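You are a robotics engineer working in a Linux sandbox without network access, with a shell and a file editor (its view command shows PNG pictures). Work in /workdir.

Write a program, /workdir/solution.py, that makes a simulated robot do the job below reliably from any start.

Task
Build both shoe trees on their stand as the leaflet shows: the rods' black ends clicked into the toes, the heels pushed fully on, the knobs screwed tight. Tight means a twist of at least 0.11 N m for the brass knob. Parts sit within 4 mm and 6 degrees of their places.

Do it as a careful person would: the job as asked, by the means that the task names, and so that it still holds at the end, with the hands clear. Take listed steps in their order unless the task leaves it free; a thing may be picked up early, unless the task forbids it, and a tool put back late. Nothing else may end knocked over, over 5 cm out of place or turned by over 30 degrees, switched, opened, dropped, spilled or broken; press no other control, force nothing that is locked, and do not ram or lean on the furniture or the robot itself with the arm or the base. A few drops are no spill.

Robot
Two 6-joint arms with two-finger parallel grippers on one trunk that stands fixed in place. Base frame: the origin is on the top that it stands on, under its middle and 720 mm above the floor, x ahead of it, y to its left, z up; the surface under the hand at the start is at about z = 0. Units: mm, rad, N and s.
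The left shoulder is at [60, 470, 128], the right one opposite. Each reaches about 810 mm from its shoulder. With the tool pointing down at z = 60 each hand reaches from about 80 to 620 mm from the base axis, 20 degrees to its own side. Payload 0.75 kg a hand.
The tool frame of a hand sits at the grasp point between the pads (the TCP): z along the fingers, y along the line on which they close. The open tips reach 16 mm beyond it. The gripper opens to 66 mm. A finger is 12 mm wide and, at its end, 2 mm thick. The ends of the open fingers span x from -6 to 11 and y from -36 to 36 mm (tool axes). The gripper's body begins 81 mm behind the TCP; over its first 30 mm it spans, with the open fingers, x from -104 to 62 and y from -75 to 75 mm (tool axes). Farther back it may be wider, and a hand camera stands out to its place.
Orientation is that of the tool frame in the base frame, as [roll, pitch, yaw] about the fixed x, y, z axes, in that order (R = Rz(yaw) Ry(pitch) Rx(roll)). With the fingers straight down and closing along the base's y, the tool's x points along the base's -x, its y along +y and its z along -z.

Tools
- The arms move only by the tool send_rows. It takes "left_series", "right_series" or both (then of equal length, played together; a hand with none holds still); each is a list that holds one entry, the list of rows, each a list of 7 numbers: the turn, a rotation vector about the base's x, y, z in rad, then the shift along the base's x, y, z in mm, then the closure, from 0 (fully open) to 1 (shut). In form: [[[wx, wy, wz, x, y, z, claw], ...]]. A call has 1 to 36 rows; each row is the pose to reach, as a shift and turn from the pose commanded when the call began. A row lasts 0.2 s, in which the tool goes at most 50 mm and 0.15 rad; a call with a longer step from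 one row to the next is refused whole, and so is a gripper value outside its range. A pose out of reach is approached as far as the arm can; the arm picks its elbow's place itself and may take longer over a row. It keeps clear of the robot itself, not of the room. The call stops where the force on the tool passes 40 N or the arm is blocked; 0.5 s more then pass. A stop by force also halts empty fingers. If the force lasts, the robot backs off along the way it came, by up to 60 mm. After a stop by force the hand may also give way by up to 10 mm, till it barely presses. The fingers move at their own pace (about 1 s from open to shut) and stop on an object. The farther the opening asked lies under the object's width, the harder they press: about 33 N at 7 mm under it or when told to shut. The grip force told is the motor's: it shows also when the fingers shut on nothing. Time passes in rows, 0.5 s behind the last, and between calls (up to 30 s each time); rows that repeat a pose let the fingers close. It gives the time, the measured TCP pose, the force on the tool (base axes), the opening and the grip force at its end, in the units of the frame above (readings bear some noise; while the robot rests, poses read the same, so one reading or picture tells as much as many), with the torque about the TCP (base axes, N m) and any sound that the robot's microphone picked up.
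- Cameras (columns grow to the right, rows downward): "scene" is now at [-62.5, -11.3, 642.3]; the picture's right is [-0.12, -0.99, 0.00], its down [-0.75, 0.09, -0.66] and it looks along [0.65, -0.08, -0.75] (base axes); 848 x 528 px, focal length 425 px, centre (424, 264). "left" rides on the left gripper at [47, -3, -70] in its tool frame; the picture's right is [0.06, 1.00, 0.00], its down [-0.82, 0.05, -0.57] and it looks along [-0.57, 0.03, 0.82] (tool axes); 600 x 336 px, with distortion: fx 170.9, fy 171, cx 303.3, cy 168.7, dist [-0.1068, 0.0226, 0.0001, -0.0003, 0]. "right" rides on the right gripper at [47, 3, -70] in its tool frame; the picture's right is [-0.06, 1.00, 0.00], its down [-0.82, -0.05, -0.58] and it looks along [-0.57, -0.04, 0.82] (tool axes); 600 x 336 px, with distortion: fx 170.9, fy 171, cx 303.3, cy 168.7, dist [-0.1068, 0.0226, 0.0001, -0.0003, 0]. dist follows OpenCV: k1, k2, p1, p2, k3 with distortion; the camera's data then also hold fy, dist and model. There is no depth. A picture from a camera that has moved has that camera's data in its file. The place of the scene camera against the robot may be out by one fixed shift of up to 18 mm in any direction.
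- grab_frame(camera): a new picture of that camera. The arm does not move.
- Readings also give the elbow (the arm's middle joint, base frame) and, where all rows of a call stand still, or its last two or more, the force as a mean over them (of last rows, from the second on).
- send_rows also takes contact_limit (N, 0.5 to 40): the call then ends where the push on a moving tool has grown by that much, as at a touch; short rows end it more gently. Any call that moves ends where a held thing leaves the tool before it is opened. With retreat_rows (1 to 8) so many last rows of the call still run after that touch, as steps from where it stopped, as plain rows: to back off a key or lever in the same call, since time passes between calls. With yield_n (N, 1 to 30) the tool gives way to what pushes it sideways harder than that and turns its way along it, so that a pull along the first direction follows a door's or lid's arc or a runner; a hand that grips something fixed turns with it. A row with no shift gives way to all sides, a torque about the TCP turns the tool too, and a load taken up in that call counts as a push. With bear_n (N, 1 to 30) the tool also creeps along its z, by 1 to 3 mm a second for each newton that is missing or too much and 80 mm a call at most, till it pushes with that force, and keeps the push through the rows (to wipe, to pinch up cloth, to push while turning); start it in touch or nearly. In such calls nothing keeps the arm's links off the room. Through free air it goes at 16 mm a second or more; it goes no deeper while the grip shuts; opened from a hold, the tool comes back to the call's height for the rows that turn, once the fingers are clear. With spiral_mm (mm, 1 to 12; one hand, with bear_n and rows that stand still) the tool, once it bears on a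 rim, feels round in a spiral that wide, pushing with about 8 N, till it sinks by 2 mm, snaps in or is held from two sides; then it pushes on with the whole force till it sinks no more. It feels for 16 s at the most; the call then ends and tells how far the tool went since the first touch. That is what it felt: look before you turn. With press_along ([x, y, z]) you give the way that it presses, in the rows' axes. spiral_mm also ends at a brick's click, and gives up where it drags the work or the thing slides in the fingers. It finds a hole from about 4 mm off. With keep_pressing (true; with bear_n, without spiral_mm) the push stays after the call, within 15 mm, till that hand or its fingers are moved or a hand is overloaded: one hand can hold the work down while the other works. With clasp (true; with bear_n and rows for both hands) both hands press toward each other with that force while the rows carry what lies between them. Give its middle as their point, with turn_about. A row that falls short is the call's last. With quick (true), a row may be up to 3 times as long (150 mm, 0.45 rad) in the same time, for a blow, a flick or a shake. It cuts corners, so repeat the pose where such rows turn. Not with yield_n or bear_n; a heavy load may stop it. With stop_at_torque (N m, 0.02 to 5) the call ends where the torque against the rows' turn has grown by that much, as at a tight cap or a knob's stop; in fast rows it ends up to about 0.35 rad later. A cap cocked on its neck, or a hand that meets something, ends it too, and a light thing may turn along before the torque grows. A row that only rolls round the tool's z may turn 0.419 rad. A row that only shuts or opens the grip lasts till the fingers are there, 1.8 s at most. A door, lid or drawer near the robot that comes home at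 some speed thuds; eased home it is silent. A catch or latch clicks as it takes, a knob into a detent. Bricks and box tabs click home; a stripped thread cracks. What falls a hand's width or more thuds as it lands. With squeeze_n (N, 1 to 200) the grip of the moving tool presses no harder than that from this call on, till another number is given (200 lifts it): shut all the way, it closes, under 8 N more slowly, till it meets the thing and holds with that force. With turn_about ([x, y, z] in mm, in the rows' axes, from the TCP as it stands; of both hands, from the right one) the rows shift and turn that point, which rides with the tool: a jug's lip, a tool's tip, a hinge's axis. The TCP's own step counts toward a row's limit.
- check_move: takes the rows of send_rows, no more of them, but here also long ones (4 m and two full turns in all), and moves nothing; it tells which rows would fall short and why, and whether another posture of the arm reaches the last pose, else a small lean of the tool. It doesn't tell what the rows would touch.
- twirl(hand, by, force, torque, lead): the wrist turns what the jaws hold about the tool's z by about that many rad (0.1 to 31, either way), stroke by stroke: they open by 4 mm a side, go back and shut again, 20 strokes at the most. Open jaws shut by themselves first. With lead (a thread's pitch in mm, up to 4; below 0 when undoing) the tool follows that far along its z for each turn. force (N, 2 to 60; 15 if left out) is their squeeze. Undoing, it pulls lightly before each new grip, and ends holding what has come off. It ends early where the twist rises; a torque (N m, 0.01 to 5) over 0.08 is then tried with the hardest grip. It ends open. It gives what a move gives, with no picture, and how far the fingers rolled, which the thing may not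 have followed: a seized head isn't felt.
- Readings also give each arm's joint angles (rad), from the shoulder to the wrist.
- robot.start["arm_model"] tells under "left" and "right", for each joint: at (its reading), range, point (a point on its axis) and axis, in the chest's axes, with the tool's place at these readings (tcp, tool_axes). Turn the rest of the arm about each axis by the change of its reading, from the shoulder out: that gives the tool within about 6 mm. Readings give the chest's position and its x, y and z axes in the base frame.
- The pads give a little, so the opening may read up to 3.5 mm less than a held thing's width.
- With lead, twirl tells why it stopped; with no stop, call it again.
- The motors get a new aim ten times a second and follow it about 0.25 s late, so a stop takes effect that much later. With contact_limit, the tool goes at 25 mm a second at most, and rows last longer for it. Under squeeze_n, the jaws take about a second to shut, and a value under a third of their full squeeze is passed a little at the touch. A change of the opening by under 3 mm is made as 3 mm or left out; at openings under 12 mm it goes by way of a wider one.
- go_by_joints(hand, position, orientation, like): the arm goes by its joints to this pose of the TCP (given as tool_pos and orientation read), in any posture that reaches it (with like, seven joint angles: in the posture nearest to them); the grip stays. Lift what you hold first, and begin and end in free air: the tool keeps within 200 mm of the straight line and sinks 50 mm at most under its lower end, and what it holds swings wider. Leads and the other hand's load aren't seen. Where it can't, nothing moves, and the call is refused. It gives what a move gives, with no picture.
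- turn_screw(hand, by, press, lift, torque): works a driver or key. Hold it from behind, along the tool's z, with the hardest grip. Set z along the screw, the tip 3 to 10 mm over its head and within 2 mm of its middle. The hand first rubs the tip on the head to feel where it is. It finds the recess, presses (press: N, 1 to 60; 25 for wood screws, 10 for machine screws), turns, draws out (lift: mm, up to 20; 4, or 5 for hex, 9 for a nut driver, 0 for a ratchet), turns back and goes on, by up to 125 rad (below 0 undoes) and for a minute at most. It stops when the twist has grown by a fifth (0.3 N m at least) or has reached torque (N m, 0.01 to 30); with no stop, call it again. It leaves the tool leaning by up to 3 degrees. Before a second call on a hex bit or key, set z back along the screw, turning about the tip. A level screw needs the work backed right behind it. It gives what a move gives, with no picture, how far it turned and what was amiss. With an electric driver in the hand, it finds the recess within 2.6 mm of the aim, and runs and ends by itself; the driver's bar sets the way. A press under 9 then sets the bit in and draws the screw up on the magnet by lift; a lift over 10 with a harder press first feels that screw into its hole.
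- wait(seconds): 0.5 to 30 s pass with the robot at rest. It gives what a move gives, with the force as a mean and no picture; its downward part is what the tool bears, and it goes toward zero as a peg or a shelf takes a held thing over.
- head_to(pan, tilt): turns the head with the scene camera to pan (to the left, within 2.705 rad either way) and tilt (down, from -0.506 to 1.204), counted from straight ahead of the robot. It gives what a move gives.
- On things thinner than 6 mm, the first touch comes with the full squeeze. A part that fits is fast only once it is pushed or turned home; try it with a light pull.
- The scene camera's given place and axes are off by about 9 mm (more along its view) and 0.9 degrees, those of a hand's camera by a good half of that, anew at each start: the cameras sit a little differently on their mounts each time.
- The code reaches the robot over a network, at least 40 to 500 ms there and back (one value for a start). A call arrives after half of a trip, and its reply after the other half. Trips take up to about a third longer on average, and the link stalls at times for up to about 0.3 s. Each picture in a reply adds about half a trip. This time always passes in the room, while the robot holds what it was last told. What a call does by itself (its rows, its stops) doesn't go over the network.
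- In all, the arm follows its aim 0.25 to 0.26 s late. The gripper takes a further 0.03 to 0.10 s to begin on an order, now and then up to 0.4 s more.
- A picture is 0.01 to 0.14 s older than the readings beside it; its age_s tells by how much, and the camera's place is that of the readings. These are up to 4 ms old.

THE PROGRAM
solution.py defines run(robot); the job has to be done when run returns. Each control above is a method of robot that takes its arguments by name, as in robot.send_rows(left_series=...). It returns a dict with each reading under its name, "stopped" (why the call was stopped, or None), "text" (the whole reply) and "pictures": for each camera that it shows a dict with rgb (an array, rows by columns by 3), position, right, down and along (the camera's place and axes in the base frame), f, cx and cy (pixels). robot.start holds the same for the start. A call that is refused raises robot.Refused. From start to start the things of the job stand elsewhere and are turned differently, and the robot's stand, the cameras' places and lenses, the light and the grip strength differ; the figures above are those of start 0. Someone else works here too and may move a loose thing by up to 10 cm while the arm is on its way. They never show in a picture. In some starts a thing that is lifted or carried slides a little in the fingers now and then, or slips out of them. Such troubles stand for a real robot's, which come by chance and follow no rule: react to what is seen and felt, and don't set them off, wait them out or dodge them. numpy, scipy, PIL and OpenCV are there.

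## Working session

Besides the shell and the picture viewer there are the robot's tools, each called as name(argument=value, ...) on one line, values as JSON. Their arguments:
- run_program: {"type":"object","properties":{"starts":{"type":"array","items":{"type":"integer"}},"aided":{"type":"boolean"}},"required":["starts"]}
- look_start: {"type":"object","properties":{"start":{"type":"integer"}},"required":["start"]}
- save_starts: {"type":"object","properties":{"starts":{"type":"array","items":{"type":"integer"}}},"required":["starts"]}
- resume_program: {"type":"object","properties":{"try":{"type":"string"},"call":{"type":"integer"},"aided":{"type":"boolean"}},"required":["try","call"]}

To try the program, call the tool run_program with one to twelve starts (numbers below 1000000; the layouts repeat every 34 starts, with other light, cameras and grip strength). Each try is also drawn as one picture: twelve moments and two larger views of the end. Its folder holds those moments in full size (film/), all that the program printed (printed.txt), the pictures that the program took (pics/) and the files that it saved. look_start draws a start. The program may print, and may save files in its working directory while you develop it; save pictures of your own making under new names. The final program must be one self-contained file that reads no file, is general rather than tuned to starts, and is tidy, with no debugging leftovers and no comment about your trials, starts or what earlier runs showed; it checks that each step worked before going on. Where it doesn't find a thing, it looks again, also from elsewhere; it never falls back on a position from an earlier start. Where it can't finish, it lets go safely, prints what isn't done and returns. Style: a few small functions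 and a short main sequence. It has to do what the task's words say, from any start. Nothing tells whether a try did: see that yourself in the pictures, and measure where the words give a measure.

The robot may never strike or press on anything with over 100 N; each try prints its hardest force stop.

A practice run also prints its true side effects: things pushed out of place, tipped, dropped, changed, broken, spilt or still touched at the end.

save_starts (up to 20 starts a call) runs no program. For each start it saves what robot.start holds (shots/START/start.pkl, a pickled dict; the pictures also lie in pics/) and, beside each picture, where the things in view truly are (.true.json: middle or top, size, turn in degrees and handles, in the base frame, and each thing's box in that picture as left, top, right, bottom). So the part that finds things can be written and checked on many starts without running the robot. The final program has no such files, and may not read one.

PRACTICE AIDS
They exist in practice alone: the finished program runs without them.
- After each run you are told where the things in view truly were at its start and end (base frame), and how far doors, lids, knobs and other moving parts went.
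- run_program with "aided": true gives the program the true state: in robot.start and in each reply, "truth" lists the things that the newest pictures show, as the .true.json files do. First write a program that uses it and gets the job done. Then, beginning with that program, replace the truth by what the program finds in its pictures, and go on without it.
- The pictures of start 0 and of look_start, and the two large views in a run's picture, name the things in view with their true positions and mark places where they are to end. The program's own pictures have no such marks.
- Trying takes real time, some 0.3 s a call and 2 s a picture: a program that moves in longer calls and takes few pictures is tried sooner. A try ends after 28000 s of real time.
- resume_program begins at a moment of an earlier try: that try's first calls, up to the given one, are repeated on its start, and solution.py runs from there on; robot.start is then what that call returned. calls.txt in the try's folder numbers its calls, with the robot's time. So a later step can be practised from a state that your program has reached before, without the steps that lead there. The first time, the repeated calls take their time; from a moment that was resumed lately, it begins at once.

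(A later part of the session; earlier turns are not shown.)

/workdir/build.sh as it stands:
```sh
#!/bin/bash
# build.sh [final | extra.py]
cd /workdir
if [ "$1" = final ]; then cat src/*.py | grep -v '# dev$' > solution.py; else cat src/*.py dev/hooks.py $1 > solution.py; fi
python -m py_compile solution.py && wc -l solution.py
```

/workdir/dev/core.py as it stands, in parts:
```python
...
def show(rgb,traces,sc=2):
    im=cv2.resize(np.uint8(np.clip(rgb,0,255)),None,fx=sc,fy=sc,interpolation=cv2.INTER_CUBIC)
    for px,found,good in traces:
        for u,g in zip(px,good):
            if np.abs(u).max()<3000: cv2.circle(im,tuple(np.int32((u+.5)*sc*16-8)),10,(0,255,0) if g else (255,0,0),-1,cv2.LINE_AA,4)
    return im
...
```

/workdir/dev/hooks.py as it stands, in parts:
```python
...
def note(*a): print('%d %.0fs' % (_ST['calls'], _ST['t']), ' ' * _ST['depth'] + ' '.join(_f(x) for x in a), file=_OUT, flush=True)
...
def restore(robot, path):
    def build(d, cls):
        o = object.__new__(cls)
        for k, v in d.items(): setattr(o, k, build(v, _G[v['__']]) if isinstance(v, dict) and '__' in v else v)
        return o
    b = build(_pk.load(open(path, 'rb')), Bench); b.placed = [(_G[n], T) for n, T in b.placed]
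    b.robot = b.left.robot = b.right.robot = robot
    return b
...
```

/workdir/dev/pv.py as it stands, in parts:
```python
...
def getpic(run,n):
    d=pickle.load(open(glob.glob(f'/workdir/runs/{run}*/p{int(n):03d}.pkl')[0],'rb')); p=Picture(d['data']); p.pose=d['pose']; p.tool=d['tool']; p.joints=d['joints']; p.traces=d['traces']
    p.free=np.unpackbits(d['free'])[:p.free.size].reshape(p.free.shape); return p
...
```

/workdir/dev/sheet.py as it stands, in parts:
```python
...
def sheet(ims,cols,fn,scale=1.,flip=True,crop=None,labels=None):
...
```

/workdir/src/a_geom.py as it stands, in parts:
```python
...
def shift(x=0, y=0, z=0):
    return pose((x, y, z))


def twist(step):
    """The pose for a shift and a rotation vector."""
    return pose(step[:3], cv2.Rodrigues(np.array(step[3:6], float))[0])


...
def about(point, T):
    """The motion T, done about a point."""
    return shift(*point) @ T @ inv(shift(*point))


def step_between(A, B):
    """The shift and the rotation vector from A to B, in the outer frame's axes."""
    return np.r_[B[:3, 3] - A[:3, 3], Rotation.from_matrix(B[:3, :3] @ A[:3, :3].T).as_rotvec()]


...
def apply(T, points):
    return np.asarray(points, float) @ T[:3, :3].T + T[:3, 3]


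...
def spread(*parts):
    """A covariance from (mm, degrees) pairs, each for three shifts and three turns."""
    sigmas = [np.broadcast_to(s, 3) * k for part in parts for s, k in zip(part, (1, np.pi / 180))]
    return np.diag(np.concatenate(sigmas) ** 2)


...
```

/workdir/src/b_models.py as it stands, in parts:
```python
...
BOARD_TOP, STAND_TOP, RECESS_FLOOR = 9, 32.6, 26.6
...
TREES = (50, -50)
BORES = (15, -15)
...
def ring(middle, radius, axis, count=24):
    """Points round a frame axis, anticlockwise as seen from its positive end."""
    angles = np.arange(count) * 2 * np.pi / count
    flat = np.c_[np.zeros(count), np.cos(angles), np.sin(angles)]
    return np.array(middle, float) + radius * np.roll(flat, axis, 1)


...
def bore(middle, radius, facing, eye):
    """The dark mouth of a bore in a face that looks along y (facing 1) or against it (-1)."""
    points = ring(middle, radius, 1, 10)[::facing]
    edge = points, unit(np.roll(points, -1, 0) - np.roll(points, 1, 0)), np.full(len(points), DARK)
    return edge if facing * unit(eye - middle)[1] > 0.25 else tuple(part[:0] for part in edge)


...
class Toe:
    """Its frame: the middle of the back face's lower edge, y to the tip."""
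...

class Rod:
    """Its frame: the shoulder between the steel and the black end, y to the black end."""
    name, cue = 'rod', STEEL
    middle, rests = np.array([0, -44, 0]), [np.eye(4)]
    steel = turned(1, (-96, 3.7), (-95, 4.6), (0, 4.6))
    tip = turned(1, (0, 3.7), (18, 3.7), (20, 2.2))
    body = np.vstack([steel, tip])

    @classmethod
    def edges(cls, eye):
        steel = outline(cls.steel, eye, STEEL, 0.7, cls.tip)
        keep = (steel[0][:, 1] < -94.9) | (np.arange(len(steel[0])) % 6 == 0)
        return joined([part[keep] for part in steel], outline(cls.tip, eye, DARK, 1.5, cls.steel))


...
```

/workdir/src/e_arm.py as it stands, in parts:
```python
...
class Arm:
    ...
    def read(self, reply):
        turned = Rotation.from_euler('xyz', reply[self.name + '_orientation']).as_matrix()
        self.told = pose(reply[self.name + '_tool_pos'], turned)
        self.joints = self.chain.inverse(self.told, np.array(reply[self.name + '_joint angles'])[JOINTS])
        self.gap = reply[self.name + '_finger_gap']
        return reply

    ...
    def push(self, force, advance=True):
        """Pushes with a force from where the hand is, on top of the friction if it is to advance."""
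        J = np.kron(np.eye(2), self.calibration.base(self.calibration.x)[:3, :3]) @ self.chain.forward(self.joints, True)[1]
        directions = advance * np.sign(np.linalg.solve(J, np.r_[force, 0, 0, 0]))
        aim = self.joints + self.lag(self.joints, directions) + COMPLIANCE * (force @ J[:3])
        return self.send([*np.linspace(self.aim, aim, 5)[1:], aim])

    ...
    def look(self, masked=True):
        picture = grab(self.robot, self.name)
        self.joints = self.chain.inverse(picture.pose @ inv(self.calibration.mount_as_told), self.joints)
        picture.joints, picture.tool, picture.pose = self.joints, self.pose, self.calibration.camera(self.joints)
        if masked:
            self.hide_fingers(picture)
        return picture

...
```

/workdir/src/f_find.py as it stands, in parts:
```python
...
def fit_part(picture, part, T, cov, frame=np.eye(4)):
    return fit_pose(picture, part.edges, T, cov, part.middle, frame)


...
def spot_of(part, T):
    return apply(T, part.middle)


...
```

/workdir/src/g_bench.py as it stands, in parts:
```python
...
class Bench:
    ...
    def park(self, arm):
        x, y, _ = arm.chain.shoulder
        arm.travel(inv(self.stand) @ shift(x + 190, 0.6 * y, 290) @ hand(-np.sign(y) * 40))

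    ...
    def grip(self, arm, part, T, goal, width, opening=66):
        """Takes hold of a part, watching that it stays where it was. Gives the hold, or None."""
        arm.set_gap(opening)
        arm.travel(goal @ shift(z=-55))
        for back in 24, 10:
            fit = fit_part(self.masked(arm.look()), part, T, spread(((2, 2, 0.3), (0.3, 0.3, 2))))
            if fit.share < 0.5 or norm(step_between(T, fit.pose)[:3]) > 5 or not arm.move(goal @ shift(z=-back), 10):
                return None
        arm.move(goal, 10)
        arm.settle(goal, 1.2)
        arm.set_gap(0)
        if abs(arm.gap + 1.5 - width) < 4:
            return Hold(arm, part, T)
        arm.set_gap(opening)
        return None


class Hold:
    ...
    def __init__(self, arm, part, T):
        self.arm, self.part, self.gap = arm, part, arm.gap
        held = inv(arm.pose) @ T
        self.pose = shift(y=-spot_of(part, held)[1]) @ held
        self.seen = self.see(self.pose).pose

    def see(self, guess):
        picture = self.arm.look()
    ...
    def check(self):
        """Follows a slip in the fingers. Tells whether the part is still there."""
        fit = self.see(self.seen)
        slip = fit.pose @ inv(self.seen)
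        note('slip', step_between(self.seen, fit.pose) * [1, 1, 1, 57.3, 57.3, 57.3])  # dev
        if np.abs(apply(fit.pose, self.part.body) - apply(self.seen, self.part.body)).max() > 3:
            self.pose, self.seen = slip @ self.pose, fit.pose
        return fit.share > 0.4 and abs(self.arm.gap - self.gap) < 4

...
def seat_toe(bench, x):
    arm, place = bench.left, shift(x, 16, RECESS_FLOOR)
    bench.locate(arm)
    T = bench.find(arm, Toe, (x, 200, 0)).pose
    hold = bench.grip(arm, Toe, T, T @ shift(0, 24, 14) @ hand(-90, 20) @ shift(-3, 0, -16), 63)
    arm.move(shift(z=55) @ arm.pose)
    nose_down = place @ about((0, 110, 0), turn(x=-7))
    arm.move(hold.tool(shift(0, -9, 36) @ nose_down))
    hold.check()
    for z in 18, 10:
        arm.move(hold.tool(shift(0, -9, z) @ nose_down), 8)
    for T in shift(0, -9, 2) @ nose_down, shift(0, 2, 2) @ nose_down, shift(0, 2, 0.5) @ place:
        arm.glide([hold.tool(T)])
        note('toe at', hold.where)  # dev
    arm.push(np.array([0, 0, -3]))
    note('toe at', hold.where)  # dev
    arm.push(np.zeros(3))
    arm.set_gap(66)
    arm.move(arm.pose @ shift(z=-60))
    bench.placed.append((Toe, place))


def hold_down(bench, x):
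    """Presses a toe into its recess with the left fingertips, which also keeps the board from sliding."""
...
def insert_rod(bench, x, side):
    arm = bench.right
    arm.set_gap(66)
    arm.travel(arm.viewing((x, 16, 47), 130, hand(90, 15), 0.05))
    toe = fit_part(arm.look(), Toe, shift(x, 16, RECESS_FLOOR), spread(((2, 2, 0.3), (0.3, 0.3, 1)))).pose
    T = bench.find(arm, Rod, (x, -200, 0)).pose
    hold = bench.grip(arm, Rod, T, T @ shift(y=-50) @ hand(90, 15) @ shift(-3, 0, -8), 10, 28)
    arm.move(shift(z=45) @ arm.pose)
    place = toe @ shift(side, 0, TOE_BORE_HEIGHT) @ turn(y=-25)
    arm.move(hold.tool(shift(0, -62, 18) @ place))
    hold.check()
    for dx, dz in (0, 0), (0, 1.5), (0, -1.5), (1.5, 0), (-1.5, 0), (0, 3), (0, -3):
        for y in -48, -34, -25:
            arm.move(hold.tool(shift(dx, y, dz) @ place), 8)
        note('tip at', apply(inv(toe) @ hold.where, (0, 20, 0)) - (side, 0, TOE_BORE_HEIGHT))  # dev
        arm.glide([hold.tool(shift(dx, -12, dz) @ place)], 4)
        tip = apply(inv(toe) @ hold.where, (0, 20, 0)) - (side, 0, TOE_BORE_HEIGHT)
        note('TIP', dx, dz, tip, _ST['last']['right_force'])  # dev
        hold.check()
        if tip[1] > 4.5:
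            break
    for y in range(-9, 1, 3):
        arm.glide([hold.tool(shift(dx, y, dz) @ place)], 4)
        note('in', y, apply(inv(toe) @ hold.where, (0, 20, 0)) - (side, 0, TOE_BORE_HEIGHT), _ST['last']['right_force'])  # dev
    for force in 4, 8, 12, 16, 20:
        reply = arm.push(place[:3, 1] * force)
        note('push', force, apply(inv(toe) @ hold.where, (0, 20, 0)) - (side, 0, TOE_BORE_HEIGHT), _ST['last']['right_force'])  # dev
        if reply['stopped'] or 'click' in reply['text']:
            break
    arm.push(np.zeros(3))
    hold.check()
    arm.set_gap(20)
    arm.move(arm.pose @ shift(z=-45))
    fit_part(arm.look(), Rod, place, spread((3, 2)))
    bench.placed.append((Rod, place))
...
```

```bash
cd /workdir; cat > dev/lg.sh <<'E'
#!/bin/bash
# lg.sh run from-pattern grep-pattern
awk "/$2/{f=1} f" /workdir/runs/$1/log.txt | grep -E "${3:-.}" | sed -E 's/ arr//; s/ -> True//; s/  +/ /g' | cut -c1-${4:-210}
E
chmod +x dev/lg.sh; dev/lg.sh 011_start0 "CHECKPOINT cal" "anchor|toe at|slip|held|CHECK|fit_part|grip|set_gap"; echo; dev/lg.sh 011_start6 "CHECKPOINT toes" "#|tip|TIP| in |push|slip|held|fit_part|insert|set_gap"
```

```text
48 153s CHECKPOINT cal call 48
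50 157s anchor <-0.2 -0.2 -0.0 | h-0.0 z(0.0 -0.0 +)> -> None
53 163s fit_part pic25 Toe <61.9 200.7 9.3 | h4.1 z(-0.0 -0.0 +)> -> Fit(0.89 n95 <61.8 200.8 9.6 | h4.1 z(0.0 -0.1 +)> [-0.1 0. 0.3 0. 0. 0. ])
53 163s > grip left Toe <61.9 200.7 9.3 | h4.1 z(-0.0 -0.0 +)> <60.0 227.3 39.4 | h-85.9 z(1.4 -19.9 -)> 63
54 165s set_gap left 66 -> gap 66.10 N 0.10
57 174s fit_part pic26 Toe <61.9 200.7 9.3 | h4.1 z(-0.0 -0.0 +)> -> Fit(0.94 n75 <62.5 201.7 10.3 | h5.1 z(-0.0 0.1 +)> [-0.2 0.9 0.9 -0.1 -0. 1. ])
59 177s fit_part pic27 Toe <61.9 200.7 9.3 | h4.1 z(-0.0 -0.0 +)> -> Fit(0.92 n69 <62.4 203.1 10.3 | h5.2 z(-0.0 0.0 +)> [-0.3 2.3 0.9 -0.1 -0. 1.1])
62 182s set_gap left 0 -> gap 62.60 N 33.10
63 182s fit_part pic28 Toe <-14.7 -0.1 36.3 | h-89.8 z(-19.9 -0.1 -)> <60.4 226.8 39.1 | h-85.7 z(1.4 -20.0 -)> -> Fit(0.88 n49 <-13.5 0.3 35.9 | h-90.7 z(-21.8 0.2 -)> [-0. -0.1 -1.7 0. 1.9 -0.8])
63 182s grip -> 
66 188s fit_part pic29 Toe <-13.5 0.3 35.9 | h-90.7 z(-21.8 0.2 -)> <50.0 37.7 98.6 | h-89.7 z(-0.2 -26.5 -)> -> Fit(0.88 n51 <-13.3 0.2 35.8 | h-90.6 z(-21.5 0.2 -)> [ 0.5 -0. 0.1 -0. -0.3 0.1])
66 188s slip [ 0.3 -0.1 -0.1 -0. -0.3 0.1]
69 194s toe at <50.3 8.8 41.6 | h0.0 z(0.0 7.0 +)>
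70 196s toe at <50.2 16.1 44.6 | h-0.5 z(-0.7 7.5 +)>
71 198s toe at <49.1 17.2 27.7 | h-0.4 z(-0.1 0.3 +)>
72 200s toe at <49.7 16.9 26.6 | h-0.3 z(-0.2 0.4 +)>
74 203s set_gap left 66 -> gap 66.10 N 0.10
77 209s anchor <0.4 0.2 0.0 | h-0.0 z(-0.0 -0.0 +)> -> None
80 215s fit_part pic32 Toe <-62.7 200.2 9.4 | h-6.0 z(0.0 -0.0 +)> -> Fit(0.97 n104 <-62.8 200.3 9.8 | h-6.0 z(0.1 -0.1 +)> [-0.1 0.1 0.4 0.1 0.1 0. ])
80 215s > grip left Toe <-62.7 200.2 9.4 | h-6.0 z(0.0 -0.0 +)> <-59.9 226.7 39.5 | h-96.0 z(-2.1 -19.9 -)> 63
81 218s set_gap left 66 -> gap 66.10 N 0.00
84 226s fit_part pic33 Toe <-62.7 200.2 9.4 | h-6.0 z(0.0 -0.0 +)> -> Fit(0.97 n77 <-61.5 201.9 10.3 | h-4.8 z(0.0 0.0 +)> [ 0.2 1.8 0.9 -0. 0. 1.2])
86 229s fit_part pic34 Toe <-62.7 200.2 9.4 | h-6.0 z(0.0 -0.0 +)> -> Fit(0.91 n68 <-61.5 203.1 10.3 | h-4.8 z(0.1 -0.0 +)> [0.2 3. 0.9 0. 0. 1.2])
90 236s set_gap left 0 -> gap 62.60 N 33.20
91 236s fit_part pic35 Toe <-13.9 -0.1 37.7 | h-90.0 z(-20.3 0.3 -)> <-58.4 225.8 40.0 | h-96.0 z(-1.9 -20.3 -)> -> Fit(0.88 n49 <-12.3 0.5 36.8 | h-91.3 z(-22.3 0.7 -)> [ 0.4 -0.2 -2.3 -0.1 2. -1.3])
91 236s grip -> 
94 243s fit_part pic36 Toe <-12.3 0.5 36.8 | h-91.3 z(-22.3 0.7 -)> <-49.3 38.2 99.6 | h-90.1 z(0.4 -26.6 -)> -> Fit(0.79 n44 <-12.2 0.6 36.7 | h-91.4 z(-22.0 0.7 -)> [ 0.3 -0. 0.1 -0. -0.4 -0.1])
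94 243s slip [ 0.1 0. -0.1 -0. -0.4 -0.1]
97 249s toe at <-49.3 7.6 41.1 | h-0.3 z(-0.1 7.1 +)>
98 250s toe at <-49.4 15.2 43.5 | h-0.6 z(-0.2 7.6 +)>
99 253s toe at <-50.8 15.9 27.7 | h-0.5 z(-0.5 0.6 +)>
100 255s toe at <-50.9 15.7 26.4 | h-0.6 z(-0.7 0.6 +)>
102 258s set_gap left 66 -> gap 66.10 N 0.00
105 264s anchor <-0.2 -0.0 -0.0 | h-0.0 z(-0.0 -0.0 +)> -> None
105 264s CHECKPOINT toes call 105
106 267s set_gap left 0 -> gap 0.00 N 24.30
111 283s held <-2.3 2.6 2.1 | h-0.3 z(-0.5 0.4 +)> [7.90 -3.00 22.10]
112 284s set_gap right 66 -> gap 66.10 N 0.00
115 292s fit_part pic38 Toe <50.0 16.0 26.6 | h-0.0 z(0.0 0.0 +)> -> Fit(0.56 n65 <50.0 15.0 26.4 | h0.5 z(0.0 -0.1 +)> [-0.5 -1. -0.1 0.1 0. 0.5])
119 304s fit_part pic40 Rod <26.5 -203.7 22.9 | h0.4 z(0.0 -0.0 +)> -> Fit(0.94 n84 <26.5 -203.7 22.8 | h0.4 z(0.0 0.0 +)> [ 0. -0. -0.1 -0. 0. 0. ])
119 304s > grip right Rod <26.5 -203.7 22.9 | h0.4 z(0.0 -0.0 +)> <26.8 -252.9 31.4 | h90.4 z(-0.1 15.0 -)> 10 28
120 307s set_gap right 28 -> gap 28.10 N 0.10
124 318s fit_part pic41 Rod <26.5 -203.7 22.9 | h0.4 z(0.0 -0.0 +)> -> Fit(0.56 n42 <26.9 -201.8 22.8 | h0.4 z(0.0 0.0 +)> [ 0.4 2. -0.1 -0. 0. 0. ])
126 321s fit_part pic42 Rod <26.5 -203.7 22.9 | h0.4 z(0.0 -0.0 +)> -> Fit(0.43 n31 <29.5 -201.8 22.8 | h-1.2 z(0.0 0.0 +)> [ 1.8 2. -0.1 -0. 0. -1.6])
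126 321s grip -> None

105 240s set_gap left 0 -> gap 0.00 N 25.00
110 256s held <-1.4 1.1 2.0 | h-0.5 z(-0.9 0.5 +)> [9.90 -4.00 22.10]
110 256s > insert_rod 50 15
111 257s set_gap right 66 -> gap 65.90 N 0.00
114 265s fit_part pic38 Toe <50.0 16.0 26.6 | h-0.0 z(0.0 0.0 +)> -> Fit(0.55 n64 <50.7 18.6 26.7 | h0.7 z(0.1 0.2 +)> [ 0.2 2.6 -0.1 -0.2 0.1 0.7])
118 277s fit_part pic40 Rod <25.2 -203.6 23.0 | h0.1 z(0.0 0.0 +)> -> Fit(0.83 n74 <25.2 -203.6 22.9 | h0.0 z(0.0 0.0 +)> [-0. -0. -0. -0. 0. -0.])
119 279s set_gap right 28 -> gap 28.00 N 0.10
123 290s fit_part pic41 Rod <25.2 -203.6 23.0 | h0.1 z(0.0 0.0 +)> -> Fit(0.59 n44 <26.1 -202.5 22.9 | h0.4 z(0.0 0.0 +)> [ 1.1 1.1 -0. 0. 0. 0.3])
125 292s fit_part pic42 Rod <25.2 -203.6 23.0 | h0.1 z(0.0 0.0 +)> -> Fit(0.55 n39 <25.8 -201.2 22.9 | h0.6 z(-0.0 -0.0 +)> [ 0.9 2.4 -0. 0. -0. 0.5])
128 297s set_gap right 0 -> gap 8.50 N 32.70
129 297s fit_part pic43 Rod <-45.1 0.0 20.2 | h89.9 z(-15.0 -0.0 -)> <24.7 -251.8 30.5 | h90.0 z(-0.2 15.1 -)> -> Fit(0.57 n31 <-45.1 -0.4 17.3 | h90.9 z(-12.1 0.0 -)> [ 0.4 0.3 -0.7 0.2 -2.9 0.9])
132 305s fit_part pic44 Rod <-45.1 -0.4 17.3 | h90.9 z(-12.1 0.0 -)> <63.7 -92.5 69.4 | h91.1 z(23.5 15.0 -)> -> Fit(0.67 n36 <-46.8 1.2 13.8 | h88.9 z(-9.1 0.0 -)> [-1.2 0.1 -1.3 -0.3 -3. -2. ])
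132 305s slip [-1.6 1.6 -3.6 -0.3 -3. -2. ]
135 311s tip at [-0. -5. -0.8]
136 313s TIP 0 0 [ 4.2 -2.1 -3.1] [-15.50 -26.80 4.40]
137 313s fit_part pic45 Rod <-46.8 1.2 13.8 | h88.9 z(-9.1 0.0 -)> <68.5 -51.8 51.8 | h88.9 z(24.4 10.8 -)> -> Fit(0.64 n32 <-46.3 2.8 13.5 | h86.7 z(-3.7 0.0 -)> [ 0.8 -0.1 3.9 -0.2 -5.4 -2.2])
137 313s slip [ 0.4 1.6 -0.2 -0.2 -5.4 -2.2]
140 319s tip at [-1.8 -5.1 -0.4]
141 321s TIP 0 1.50 [ 3.4 -2.2 -7.9] [-15.50 -28.50 -1.60]
142 321s fit_part pic46 Rod <-46.3 2.8 13.5 | h86.7 z(-3.7 0.0 -)> <65.4 -50.5 52.0 | h86.4 z(23.9 4.7 -)> -> Fit(0.66 n35 <-44.4 2.4 8.7 | h86.9 z(3.2 0.0 -)> [ 1.9 -0.3 0.4 -0. -6.8 0.2])
142 321s slip [ 1.9 -0.4 -4.8 -0. -6.8 0.2]
145 326s tip at [-1.2 -5.9 -2. ]
146 329s TIP 0 -1.50 [ 4. -3.8 -9.6] [-15.00 -29.00 -1.90]
147 329s fit_part pic47 Rod <-44.4 2.4 8.7 | h86.9 z(3.2 0.0 -)> <65.2 -48.7 50.4 | h86.1 z(23.8 -2.1 -)> -> Fit(0.69 n47 <-41.2 1.7 1.4 | h87.3 z(12.2 0.0 -)> [ 2.3 -0.3 -0.5 -0.1 -9. 0.5])
147 329s slip [ 3.2 -0.6 -7.4 -0.1 -9. 0.5]
150 334s tip at [ 0.5 -6.2 -0.3]
151 336s TIP 1.50 0 [ 5.1 -5.9 -7.4] [-14.50 -29.00 -0.40]
152 336s fit_part pic48 Rod <-41.2 1.7 1.4 | h87.3 z(12.2 0.0 -)> <66.5 -47.3 51.9 | h86.6 z(22.9 -11.3 -)> -> Fit(0.62 n43 <-37.8 1.3 -4.1 | h87.5 z(19.1 -0.0 -)> [ 2. -0.2 -0.4 -0.1 -6.9 0.3])
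152 336s slip [ 3.4 -0.5 -5.5 -0.1 -6.9 0.3]
155 342s tip at [-0.9 -7.9 -1.5]
156 344s # send_rows {} STOP stopped in row 8 (right hand): the force on the tool passed its limit at 40 N (the readings are from after the stop); the commanded pose is now the measured one []
156 344s TIP -1.50 0 [ 5.4 -7.1 -7.5] [-1.90 -4.30 0.00]
157 344s fit_part pic49 Rod <-37.8 1.3 -4.1 | h87.5 z(19.1 -0.0 -)> <67.0 -45.5 51.2 | h87.0 z(21.8 -19.0 -)> -> Fit(0.54 n38 <-38.0 0.9 -8.1 | h88.4 z(20.3 -0.1 -)> [-0.5 0.2 -3.1 -0.3 -1.2 0.8])
157 344s slip [-0.2 -0.4 -4. -0.3 -1.2 0.8]
160 349s tip at [-1.6 -5.6 2.9]
161 352s TIP 0 3 [ 3.2 -3.7 -3.6] [-14.20 -30.70 -1.20]
162 352s fit_part pic50 Rod <-38.0 0.9 -8.1 | h88.4 z(20.3 -0.1 -)> <66.7 -43.4 51.8 | h88.2 z(22.3 -19.3 -)> -> Fit(0.53 n37 <-36.1 2.1 -11.8 | h87.3 z(24.8 -0.1 -)> [ 0.6 0.5 -0.5 0.4 -4.5 -0.9])
162 352s slip [ 1.9 1.2 -3.7 0.4 -4.5 -0.9]
165 357s tip at [ 0.6 -6.1 -2.3]
166 359s TIP 0 -3 [ 3.6 -1.7 -3.3] [-18.60 -34.70 4.70]
167 359s fit_part pic51 Rod <-36.1 2.1 -11.8 | h87.3 z(24.8 -0.1 -)> <68.5 -40.7 50.4 | h87.0 z(21.1 -23.0 -)> -> Fit(0.56 n41 <-34.5 2.6 -15.7 | h86.9 z(27.7 -0.1 -)> [ 0.5 0.3 -1.9 0.1 -3. -0.3])
167 359s slip [ 1.6 0.5 -3.9 0.1 -3. -0.3]
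168 362s # send_rows {} STOP stopped in row 7 (right hand): the force on the tool passed its limit at 40 N (the readings are from after the stop) (hand on the other arm); the commanded pose is now the measured 
168 362s in -9 [4.8 0.8 1.7] [-2.30 -4.50 -0.50]
169 364s in -6 [ 6.8 1.8 -1. ] [-15.10 -32.60 7.00]
170 366s # send_rows {} STOP stopped in row 9 (right hand): the force on the tool passed its limit at 40 N (the readings are from after the stop) (hand on the other arm); the commanded pose is now the measured 
170 366s in -3 [ 8.1 3.1 -0.9] [3.50 5.90 1.20]
171 369s in 0 [10.1 4.6 -1.5] [-14.70 -36.30 7.00]
172 370s push 4 [10.2 4.8 -1.5] [-1.30 -8.00 4.60]
173 372s push 8 [10. 4.9 -1.6] [-13.60 -29.90 2.60]
174 374s push 12 [10.1 5.1 -1.7] [-2.60 -14.70 6.80]
175 375s # send_rows {} STOP stopped in row 4 (right hand): the force on the tool passed its limit at 40 N (the readings are from after the stop) (hand on the other arm); the commanded pose is now the measured 
175 375s push 16 [10.6 6.2 -1.5] [4.70 8.30 1.80]
177 377s fit_part pic52 Rod <-34.5 2.6 -15.7 | h86.9 z(27.7 -0.1 -)> <75.1 -33.1 50.3 | h85.7 z(20.1 -26.5 -)> -> Fit(0.62 n47 <-30.1 1.6 -19.5 | h87.5 z(34.2 -0.1 -)> [ 1.9 -0.4 0.6 -0.4 -6.5 0.6])
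177 377s slip [ 4.4 -0.9 -3.7 -0.4 -6.5 0.6]
178 378s set_gap right 20 -> gap 19.00 N 0.00
180 380s fit_part pic53 Rod <65.7 18.8 47.0 | h0.7 z(-24.9 -0.1 +)> -> Fit(0.33 n23 <65.3 21.4 53.9 | h-1.1 z(-25.0 -1.4 +)> [-1.8 2.6 5.2 2.2 -0. -1.7])
180 380s insert_rod -> None
180 380s > insert_rod 50 -15
181 383s set_gap right 66 -> gap 65.90 N 0.00
185 393s fit_part pic54 Toe <50.0 16.0 26.6 | h-0.0 z(0.0 0.0 +)> -> Fit(0.59 n68 <54.4 24.8 26.9 | h0.2 z(-0.0 0.1 +)> [ 4.2 8.8 0.2 -0.1 -0. 0.2])
189 403s fit_part pic56 Rod <79.6 -194.6 22.9 | h0.3 z(0.0 0.0 +)> -> Fit(0.93 n83 <79.6 -194.6 22.8 | h0.3 z(0.0 0.0 +)> [ 0. 0. -0.1 -0. 0. 0. ])
190 405s set_gap right 28 -> gap 27.80 N 0.00
193 414s fit_part pic57 Rod <79.6 -194.6 22.9 | h0.3 z(0.0 0.0 +)> -> Fit(0.77 n58 <80.3 -193.5 22.9 | h0.5 z(0.0 -0.0 +)> [ 0.9 1.1 -0. 0. 0. 0.2])
195 417s fit_part pic58 Rod <79.6 -194.6 22.9 | h0.3 z(0.0 0.0 +)> -> Fit(0.60 n43 <80.2 -193.6 22.9 | h0.5 z(0.0 -0.0 +)> [ 0.7 1.1 -0. 0. -0. 0.2])
198 422s set_gap right 0 -> gap 8.50 N 32.90
199 422s fit_part pic59 Rod <-45.9 0.1 19.9 | h89.8 z(-14.9 -0.1 -)> <79.7 -243.3 30.2 | h90.2 z(-0.1 15.0 -)> -> Fit(0.57 n32 <-47.7 0.1 12.2 | h89.3 z(-5.0 -0.1 -)> [-0.5 -0.4 -0.2 -0.1 -9.9 -0.5])
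202 431s fit_part pic60 Rod <-47.7 0.1 12.2 | h89.3 z(-5.0 -0.1 -)> <38.8 -88.3 71.1 | h90.4 z(24.1 14.6 -)> -> Fit(0.56 n32 <-47.2 0.1 15.4 | h89.0 z(-5.3 -0.1 -)> [ 0.5 -0.2 3. -0. 0.3 -0.3])
202 431s slip [ 0.5 -0. 3.2 -0. 0.3 -0.3]
205 436s tip at [ 0.7 -4.6 -0.9]
206 438s TIP 0 0 [ 2.1 1.1 -3.3] [-9.60 -20.50 0.10]
207 438s fit_part pic61 Rod <-47.2 0.1 15.4 | h89.0 z(-5.3 -0.1 -)> <38.0 -42.9 54.3 | h90.0 z(24.0 14.8 -)> -> Fit(0.60 n36 <-46.7 -0.0 16.3 | h88.9 z(-2.0 -0.0 -)> [ 0.7 -0.2 3.4 0. -3.3 -0.1])
207 438s slip [ 0.5 -0.2 0.9 0. -3.3 -0.1]
210 444s tip at [-1.2 -5.8 0.6]
211 446s TIP 0 1.50 [ 2. 1.5 -3.5] [-9.80 -21.40 -0.70]
212 446s fit_part pic62 Rod <-46.7 -0.0 16.3 | h88.9 z(-2.0 -0.0 -)> <35.9 -41.9 58.0 | h89.9 z(24.1 11.1 -)> -> Fit(0.53 n33 <-44.2 0.8 5.7 | h88.2 z(9.0 -0.0 -)> [ 2. 0.4 -2.1 0.1 -11. -0.7])
212 446s slip [ 2.5 0.9 -10.5 0.1 -11. -0.7]
215 453s tip at [ 0.2 -3.5 -3.1]
216 455s TIP 0 -1.50 [ 2.1 1.1 -5.5] [-12.80 -24.50 -1.30]
217 455s fit_part pic63 Rod <-44.2 0.8 5.7 | h88.2 z(9.0 -0.0 -)> <36.3 -37.5 54.7 | h88.9 z(24.5 -0.2 -)> -> Fit(0.64 n42 <-43.7 0.2 7.2 | h88.6 z(9.0 0.0 -)> [ 0.5 -0.4 1.5 -0. -0. 0.3])
217 455s slip [ 0.5 -0.7 1.5 -0. -0. 0.3]
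220 460s tip at [ 0.1 -5.5 -0.7]
221 462s TIP 1.50 0 [ 3.1 1.2 -5.4] [-11.40 -23.00 -0.30]
222 462s fit_part pic64 Rod <-44.2 0.8 5.7 | h88.2 z(9.0 -0.0 -)> <37.7 -37.4 55.0 | h89.0 z(24.3 -0.1 -)> -> Fit(0.56 n38 <-40.6 1.3 4.4 | h87.7 z(15.3 -0.1 -)> [ 2.6 0.1 3.4 0. -6.3 -0.5])
222 462s slip [ 3.6 0.5 -1.4 0. -6.3 -0.5]
225 468s tip at [-2.6 -5.1 -0.6]
226 470s TIP -1.50 0 [ 1.8 -1.3 -7.5] [-12.30 -29.50 -1.40]
227 470s fit_part pic65 Rod <-40.6 1.3 4.4 | h87.7 z(15.3 -0.1 -)> <34.7 -35.6 56.7 | h88.3 z(24.0 -7.1 -)> -> Fit(0.58 n42 <-41.3 -2.4 15.1 | h90.6 z(12.0 -0.1 -)> [-0.1 -1.5 8.3 -0.6 3.3 2.7])
227 470s slip [-0.8 -3.7 10.7 -0.6 3.3 2.7]
230 476s tip at [-0.1 -5.2 1.3]
231 478s TIP 0 3 [0. 7.7 2.6] [-8.80 -16.10 -3.10]
232 478s fit_part pic66 Rod <-41.3 -2.4 15.1 | h90.6 z(12.0 -0.1 -)> <28.8 -27.8 71.7 | h91.6 z(25.1 -2.0 -)> -> Fit(0.54 n40 <-41.1 -3.2 14.7 | h91.5 z(12.5 -0.1 -)> [ 0.2 -0.2 -0. -0.2 -0.5 0.9])
232 478s slip [ 0.3 -0.9 -0.4 -0.2 -0.5 0.9]
233 480s in -9 [0.9 9.5 2.9] [-8.10 -16.80 -1.70]
234 481s in -6 [ 1.7 11.8 2.6] [-7.90 -16.20 -1.80]
235 483s in -3 [ 2. 17.1 2.6] [-8.30 -16.60 -1.60]
236 484s in 0 [ 1.6 19.7 3.9] [-7.50 -16.60 -2.60]
237 486s push 4 [-0.9 23.5 5.1] [-7.70 -15.60 -0.90]
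238 488s push 8 [-5.1 31.8 8. ] [-7.10 -13.10 0.30]
239 489s push 12 [-12.6 45.1 12.2] [-6.80 -13.70 -0.80]
240 491s push 16 [-21.8 63.6 21.1] [-5.40 -11.10 0.40]
241 492s push 20 [-36.4 87.9 32.2] [-4.90 -11.20 0.30]
243 494s fit_part pic67 Rod <-41.3 -2.4 15.1 | h90.6 z(12.0 -0.1 -)> <-2.8 49.2 93.0 | h93.6 z(25.5 7.2 -)> -> Fit(0.70 n48 <-45.4 -3.5 13.8 | h92.0 z(4.2 -0.1 -)> [-3.2 -0. -7.2 -0.2 7.8 1.4])
243 494s slip [-4. -1.2 -1.3 -0.2 7.8 1.4]
244 496s set_gap right 20 -> gap 20.30 N 0.10
246 498s fit_part pic68 Rod <39.4 24.8 47.2 | h0.2 z(-25.0 0.0 +)> -> Fit(0.21 n10 <43.2 14.4 44.5 | h2.4 z(-25.2 2.1 +)> [ 5.5 -10.3 -0.1 -3.4 -0.1 2.2])
246 498s insert_rod -> None
248 501s set_gap left 0 -> gap 0.00 N 24.60
252 512s held <2.0 5.1 -4.6 | h1.9 z(-0.7 0.7 +)> [9.10 -8.00 15.90]
252 512s > insert_rod -50 15
253 513s set_gap right 66 -> gap 65.90 N 0.00
256 519s fit_part pic69 Toe <-50.0 16.0 26.6 | h-0.0 z(0.0 0.0 +)> -> Fit(0.29 n34 <-44.1 15.9 26.3 | h0.8 z(0.0 -0.3 +)> [ 5.3 -0.2 -0.1 0.3 0. 0.8])
260 530s fit_part pic71 Rod <-19.3 -191.9 22.9 | h0.6 z(-0.0 0.0 +)> -> Fit(0.92 n82 <-19.3 -191.9 22.7 | h0.6 z(-0.0 0.0 +)> [ 0. -0. -0.1 -0. -0. -0. ])
261 533s set_gap right 28 -> gap 27.80 N 0.00
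265 543s fit_part pic72 Rod <-19.3 -191.9 22.9 | h0.6 z(-0.0 0.0 +)> -> Fit(0.64 n48 <-19.1 -189.5 22.8 | h0.5 z(-0.0 0.0 +)> [ 0.1 2.4 -0. -0. 0. -0.1])
267 546s fit_part pic73 Rod <-19.3 -191.9 22.9 | h0.6 z(-0.0 0.0 +)> -> Fit(0.46 n33 <-19.0 -189.2 22.8 | h0.7 z(-0.0 0.0 +)> [ 0.4 2.7 -0. -0. 0. 0. ])
 File "solution.py", line 1167, in run
 File "solution.py", line 1058, in run
 insert_rod(bench, x, side)
 File "solution.py", line 1089, in w
 File "solution.py", line 1020, in insert_rod
```

```bash
cd /workdir/dev; cat > z1.py <<'E'
import sys; from pv import *
# z1.py run x0 y0 x1 y1 scale n...
run=sys.argv[1]; x0,y0,x1,y1,sc=map(int,sys.argv[2:7]); ims=[]; lab=[]
for a in sys.argv[7:]:
    if '_start' in a: run=a; continue
    p=getpic(run,a.rstrip('r')); rgb=255*(np.clip(p.data['rgb'] if hasattr(p,'data') else p.rgb,0,255)/255)**.7
    ims.append(show(rgb,[] if a.endswith('r') else p.traces[-1:],sc)[y0*sc:y1*sc,x0*sc:x1*sc]); lab.append(a)
sheet(ims,min(len(ims),max(1,1600//((x1-x0)*sc))),'/workdir/v/a.png',flip=False,labels=lab)
E
python z1.py 011_start6 255 10 335 270 3 41 42 43 44 45 46
```

```text
(no output)
```

View /workdir/v/a.png

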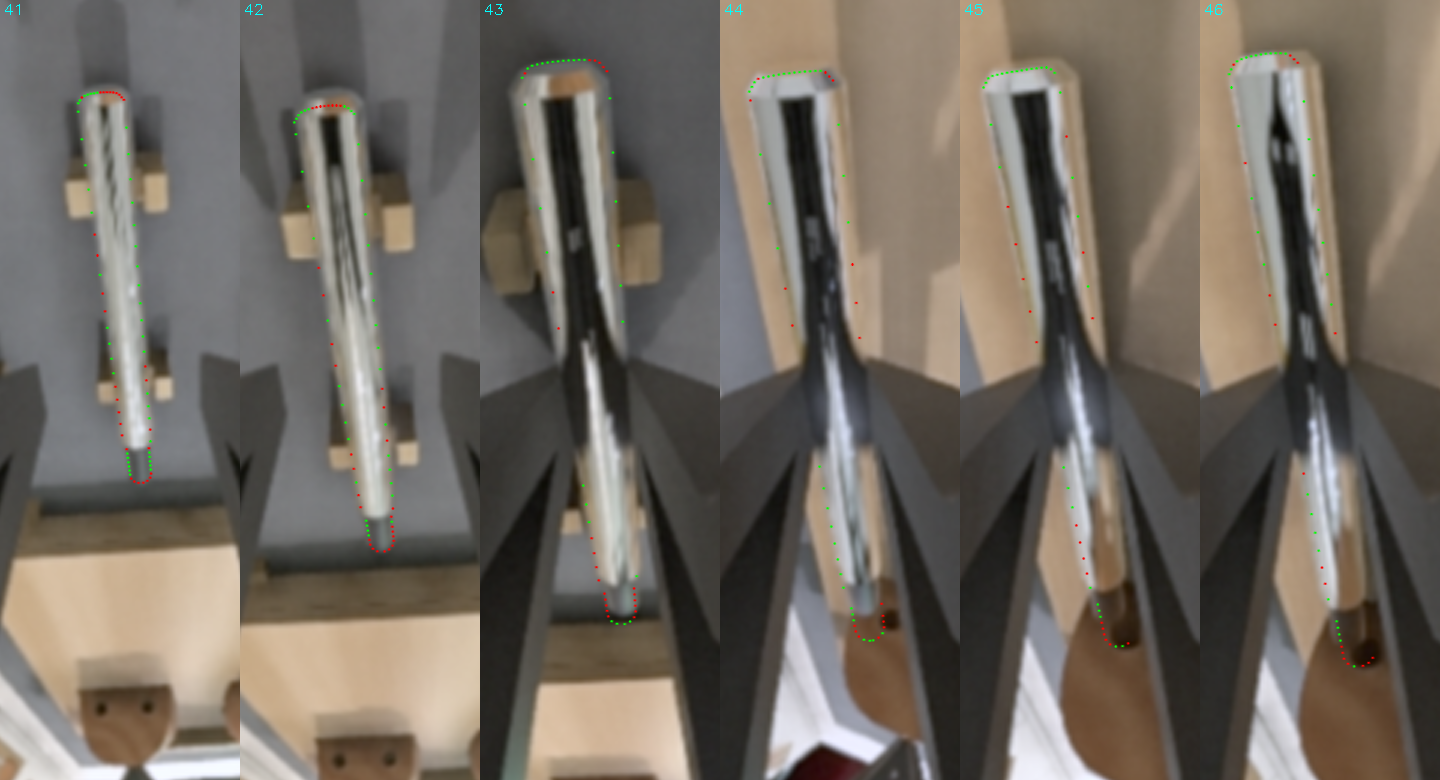

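```bash
cd /workdir/dev; python z1.py 011_start6 240 110 370 240 4 38 38r 011_start0 38 38r 011_start5 38 38r; grep CHECKPOINT ../runs/011*/log.txt
```

```text
../runs/011_start0/log.txt:48 153s CHECKPOINT cal call 48
../runs/011_start0/log.txt:105 264s CHECKPOINT toes call 105
../runs/011_start5/log.txt:48 156s CHECKPOINT cal call 48
../runs/011_start5/log.txt:105 273s CHECKPOINT toes call 105
../runs/011_start5/log.txt:352 774s CHECKPOINT rods call 352
../runs/011_start6/log.txt:48 140s CHECKPOINT cal call 48
../runs/011_start6/log.txt:104 238s CHECKPOINT toes call 104
```

View /workdir/v/a.png

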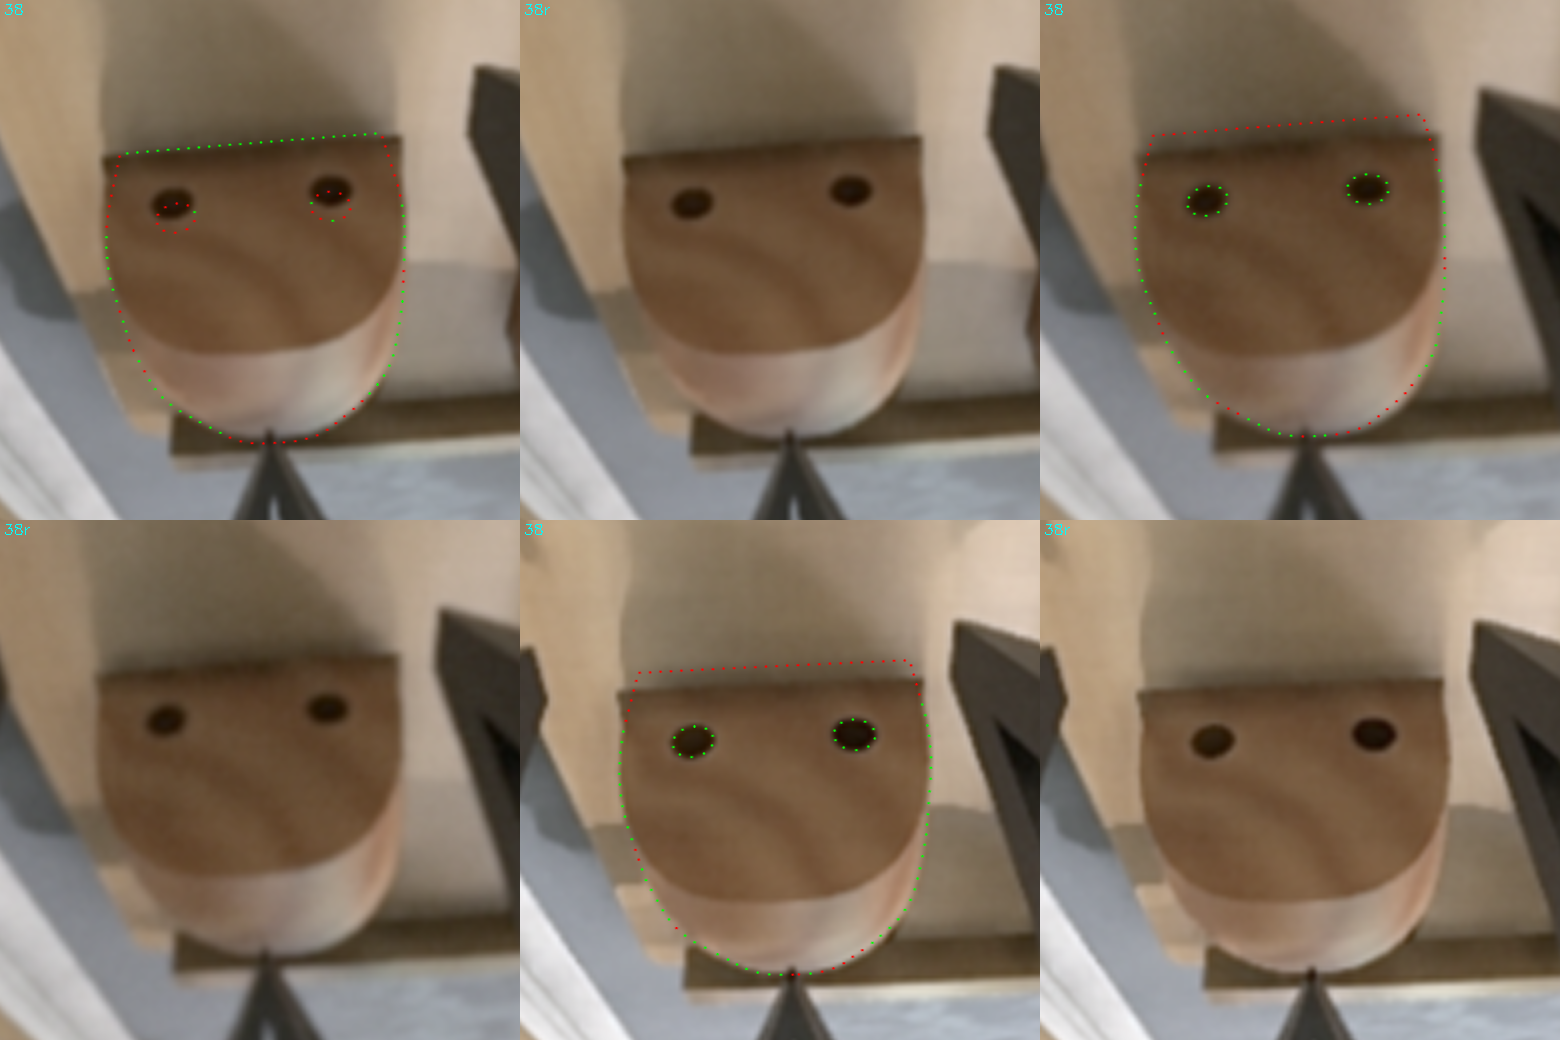

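```bash
cd /workdir; python - <<'E'
p='src/b_models.py'; s=open(p).read()
s=s.replace('''class Rod:
''','''class SeatedToe(Toe):
    """The recess hides its foot."""

    @classmethod
    def edges(cls, eye):
        edges = Toe.edges(eye)
        return [values[edges[0][:, 2] > 8] for values in edges]


class Rod:
''',1)
s=s.replace("points = ring(middle, radius, 1, 10)[::facing]","points = ring(middle, radius, 1, 16)[::facing]")
open(p,'w').write(s)
p='src/g_bench.py'; s=open(p).read()
s=s.replace("if fit.share < 0.5 or norm(step_between(T, fit.pose)[:3]) > 5","if fit.share < 0.3 or norm(step_between(T, fit.pose)[:3]) > 5")
s=s.replace('''        held = inv(arm.pose) @ T
        self.pose = shift(y=-spot_of(part, held)[1]) @ held
''','''        held = inv(arm.pose) @ T
        if part is Rod:
            held = about(spot_of(part, held), twist(np.r_[0, 0, 0, np.cross(held[:3, 1], held[:3, 1] * (1, 0, 1))])) @ held
        self.pose = shift(y=-spot_of(part, held)[1]) @ held
''')
s=s.replace(".max() > 3:",".max() > 3 and self.part is not Rod:")
s=s.replace("toe = fit_part(arm.look(), Toe, shift(x, 16, RECESS_FLOOR), spread(((2, 2, 0.3), (0.3, 0.3, 1)))).pose",
"""picture = arm.look()
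    fits = [fit_part(picture, SeatedToe, shift(x, y, RECESS_FLOOR), spread(((2, 2, 0.2), (0.2, 0.2, 1)))) for y in (13, 16, 19)]
    toe = max(fits, key=lambda fit: fit.count).pose""")
s=s.replace("shift(dx, -12, dz) @ place)], 4)","shift(dx, -15, dz) @ place)], 4)").replace("if tip[1] > 4.5:","if tip[1] > 3:")
s=s.replace("""        note('tip at',""","""        arm.look()  # dev
        note('tip at',""")
s=s.replace("""        hold.check()
        if tip""","""        arm.look()  # dev
        if tip""")
s=s.replace("for y in range(-9, 1, 3):","for y in range(-12, 1, 3):").replace("""    for force in 4, 8, 12, 16, 20:""","""    for force in 4, 8, 12, 16, 20:
        if apply(inv(toe) @ hold.where, (0, 20, 0))[1] > 27:
            break""")
open(p,'w').write(s)
E
cat > dev/x2.py <<'E'
def dev_run(robot):
    y = robot.start['arm_model']['left']['tcp']
    import glob
    for path in sorted(glob.glob('/workdir/runs/011_start*/cp_toes.pkl')):
        bench = restore(robot, path)
        if norm(bench.left.told[:3, 3] - robot.start['left_tool_pos']) < 1.5: break
    note(path)
    for x in TREES[:1]:
        hold_down(bench, x)
        for side in BORES:
            insert_rod(bench, x, side)
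        bench.left.push(np.zeros(3))
    bench.park(bench.right)
    bench.park(bench.left)
E
./build.sh dev/x2.py
```

```text
1199 solution.py
```

resume_program(try="011_start6", call=104)

```text
start 6: the program ran to its end; ended at 430 s after 96 calls; force stops 0; side effects: none; picture: runs/012_start6/film.png
truly, at the start (base frame, mm): cedar toe piece middle [288.0, 182.0, 35.0], turned -5.0 degrees; cedar heel piece middle [205.0, -418.0, 35.0], turned -18.0 degrees; cedar toe piece middle [402.0, 182.0, 35.0], turned 5.0 degrees; cedar heel piece middle [349.0, -424.0, 35.0], turned 137.0 degrees; steel rod middle [271.0, -317.0, 23.0], turned 0.0 degrees; steel rod middle [321.0, -317.0, 23.0], turned 0.0 degrees; brass knob middle [409.0, 337.0, 20.0], turned -131.0 degrees; steel rod middle [371.0, -317.0, 23.0], turned 0.0 degrees; steel rod middle [421.0, -317.0, 23.0], turned 0.0 degrees; brass knob middle [189.0, 213.0, 11.0], turned 138.0 degrees; leaflet middle [619.0, -460.0, 133.0], turned -90.0 degrees; shoe tree stand middle [345.0, -75.0, 29.0], turned -90.0 degrees; grey work board middle [345.0, -75.0, 12.0], turned -90.0 degrees; leaflet middle [619.0, 283.0, 133.0], turned -91.0 degrees; yellow football shirt middle [627.0, -65.0, 35.0], its own corners (two of the hem, then the upper outer ends) [[546.0, -60.0, 2.0], [622.0, -42.0, 1.0], [643.0, -163.0, 1.0], [566.0, 8.0, 3.0]], the middle of its top edge [719.0, -118.0, 2.0], 17% lying open
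truly, at the end (base frame, mm): cedar toe piece middle [294.0, -3.0, 52.0], turned 1.0 degrees; cedar heel piece middle [204.0, -418.0, 35.0], turned -18.0 degrees; cedar toe piece middle [394.0, -3.0, 52.0], turned 1.0 degrees; cedar heel piece middle [349.0, -425.0, 35.0], turned 137.0 degrees; steel rod middle [270.0, -317.0, 23.0], turned 0.0 degrees; steel rod middle [320.0, -317.0, 23.0], turned 0.0 degrees; brass knob middle [409.0, 337.0, 20.0], turned -131.0 degrees; steel rod middle [411.0, -97.0, 46.0], turned 1.0 degrees; steel rod middle [381.0, -97.0, 46.0], turned 1.0 degrees; brass knob middle [189.0, 213.0, 11.0], turned 138.0 degrees; shoe tree stand middle [344.0, -76.0, 29.0], turned -90.0 degrees; grey work board middle [345.0, -75.0, 12.0], turned -90.0 degrees; leaflet middle [619.0, 283.0, 133.0], turned -91.0 degrees
```

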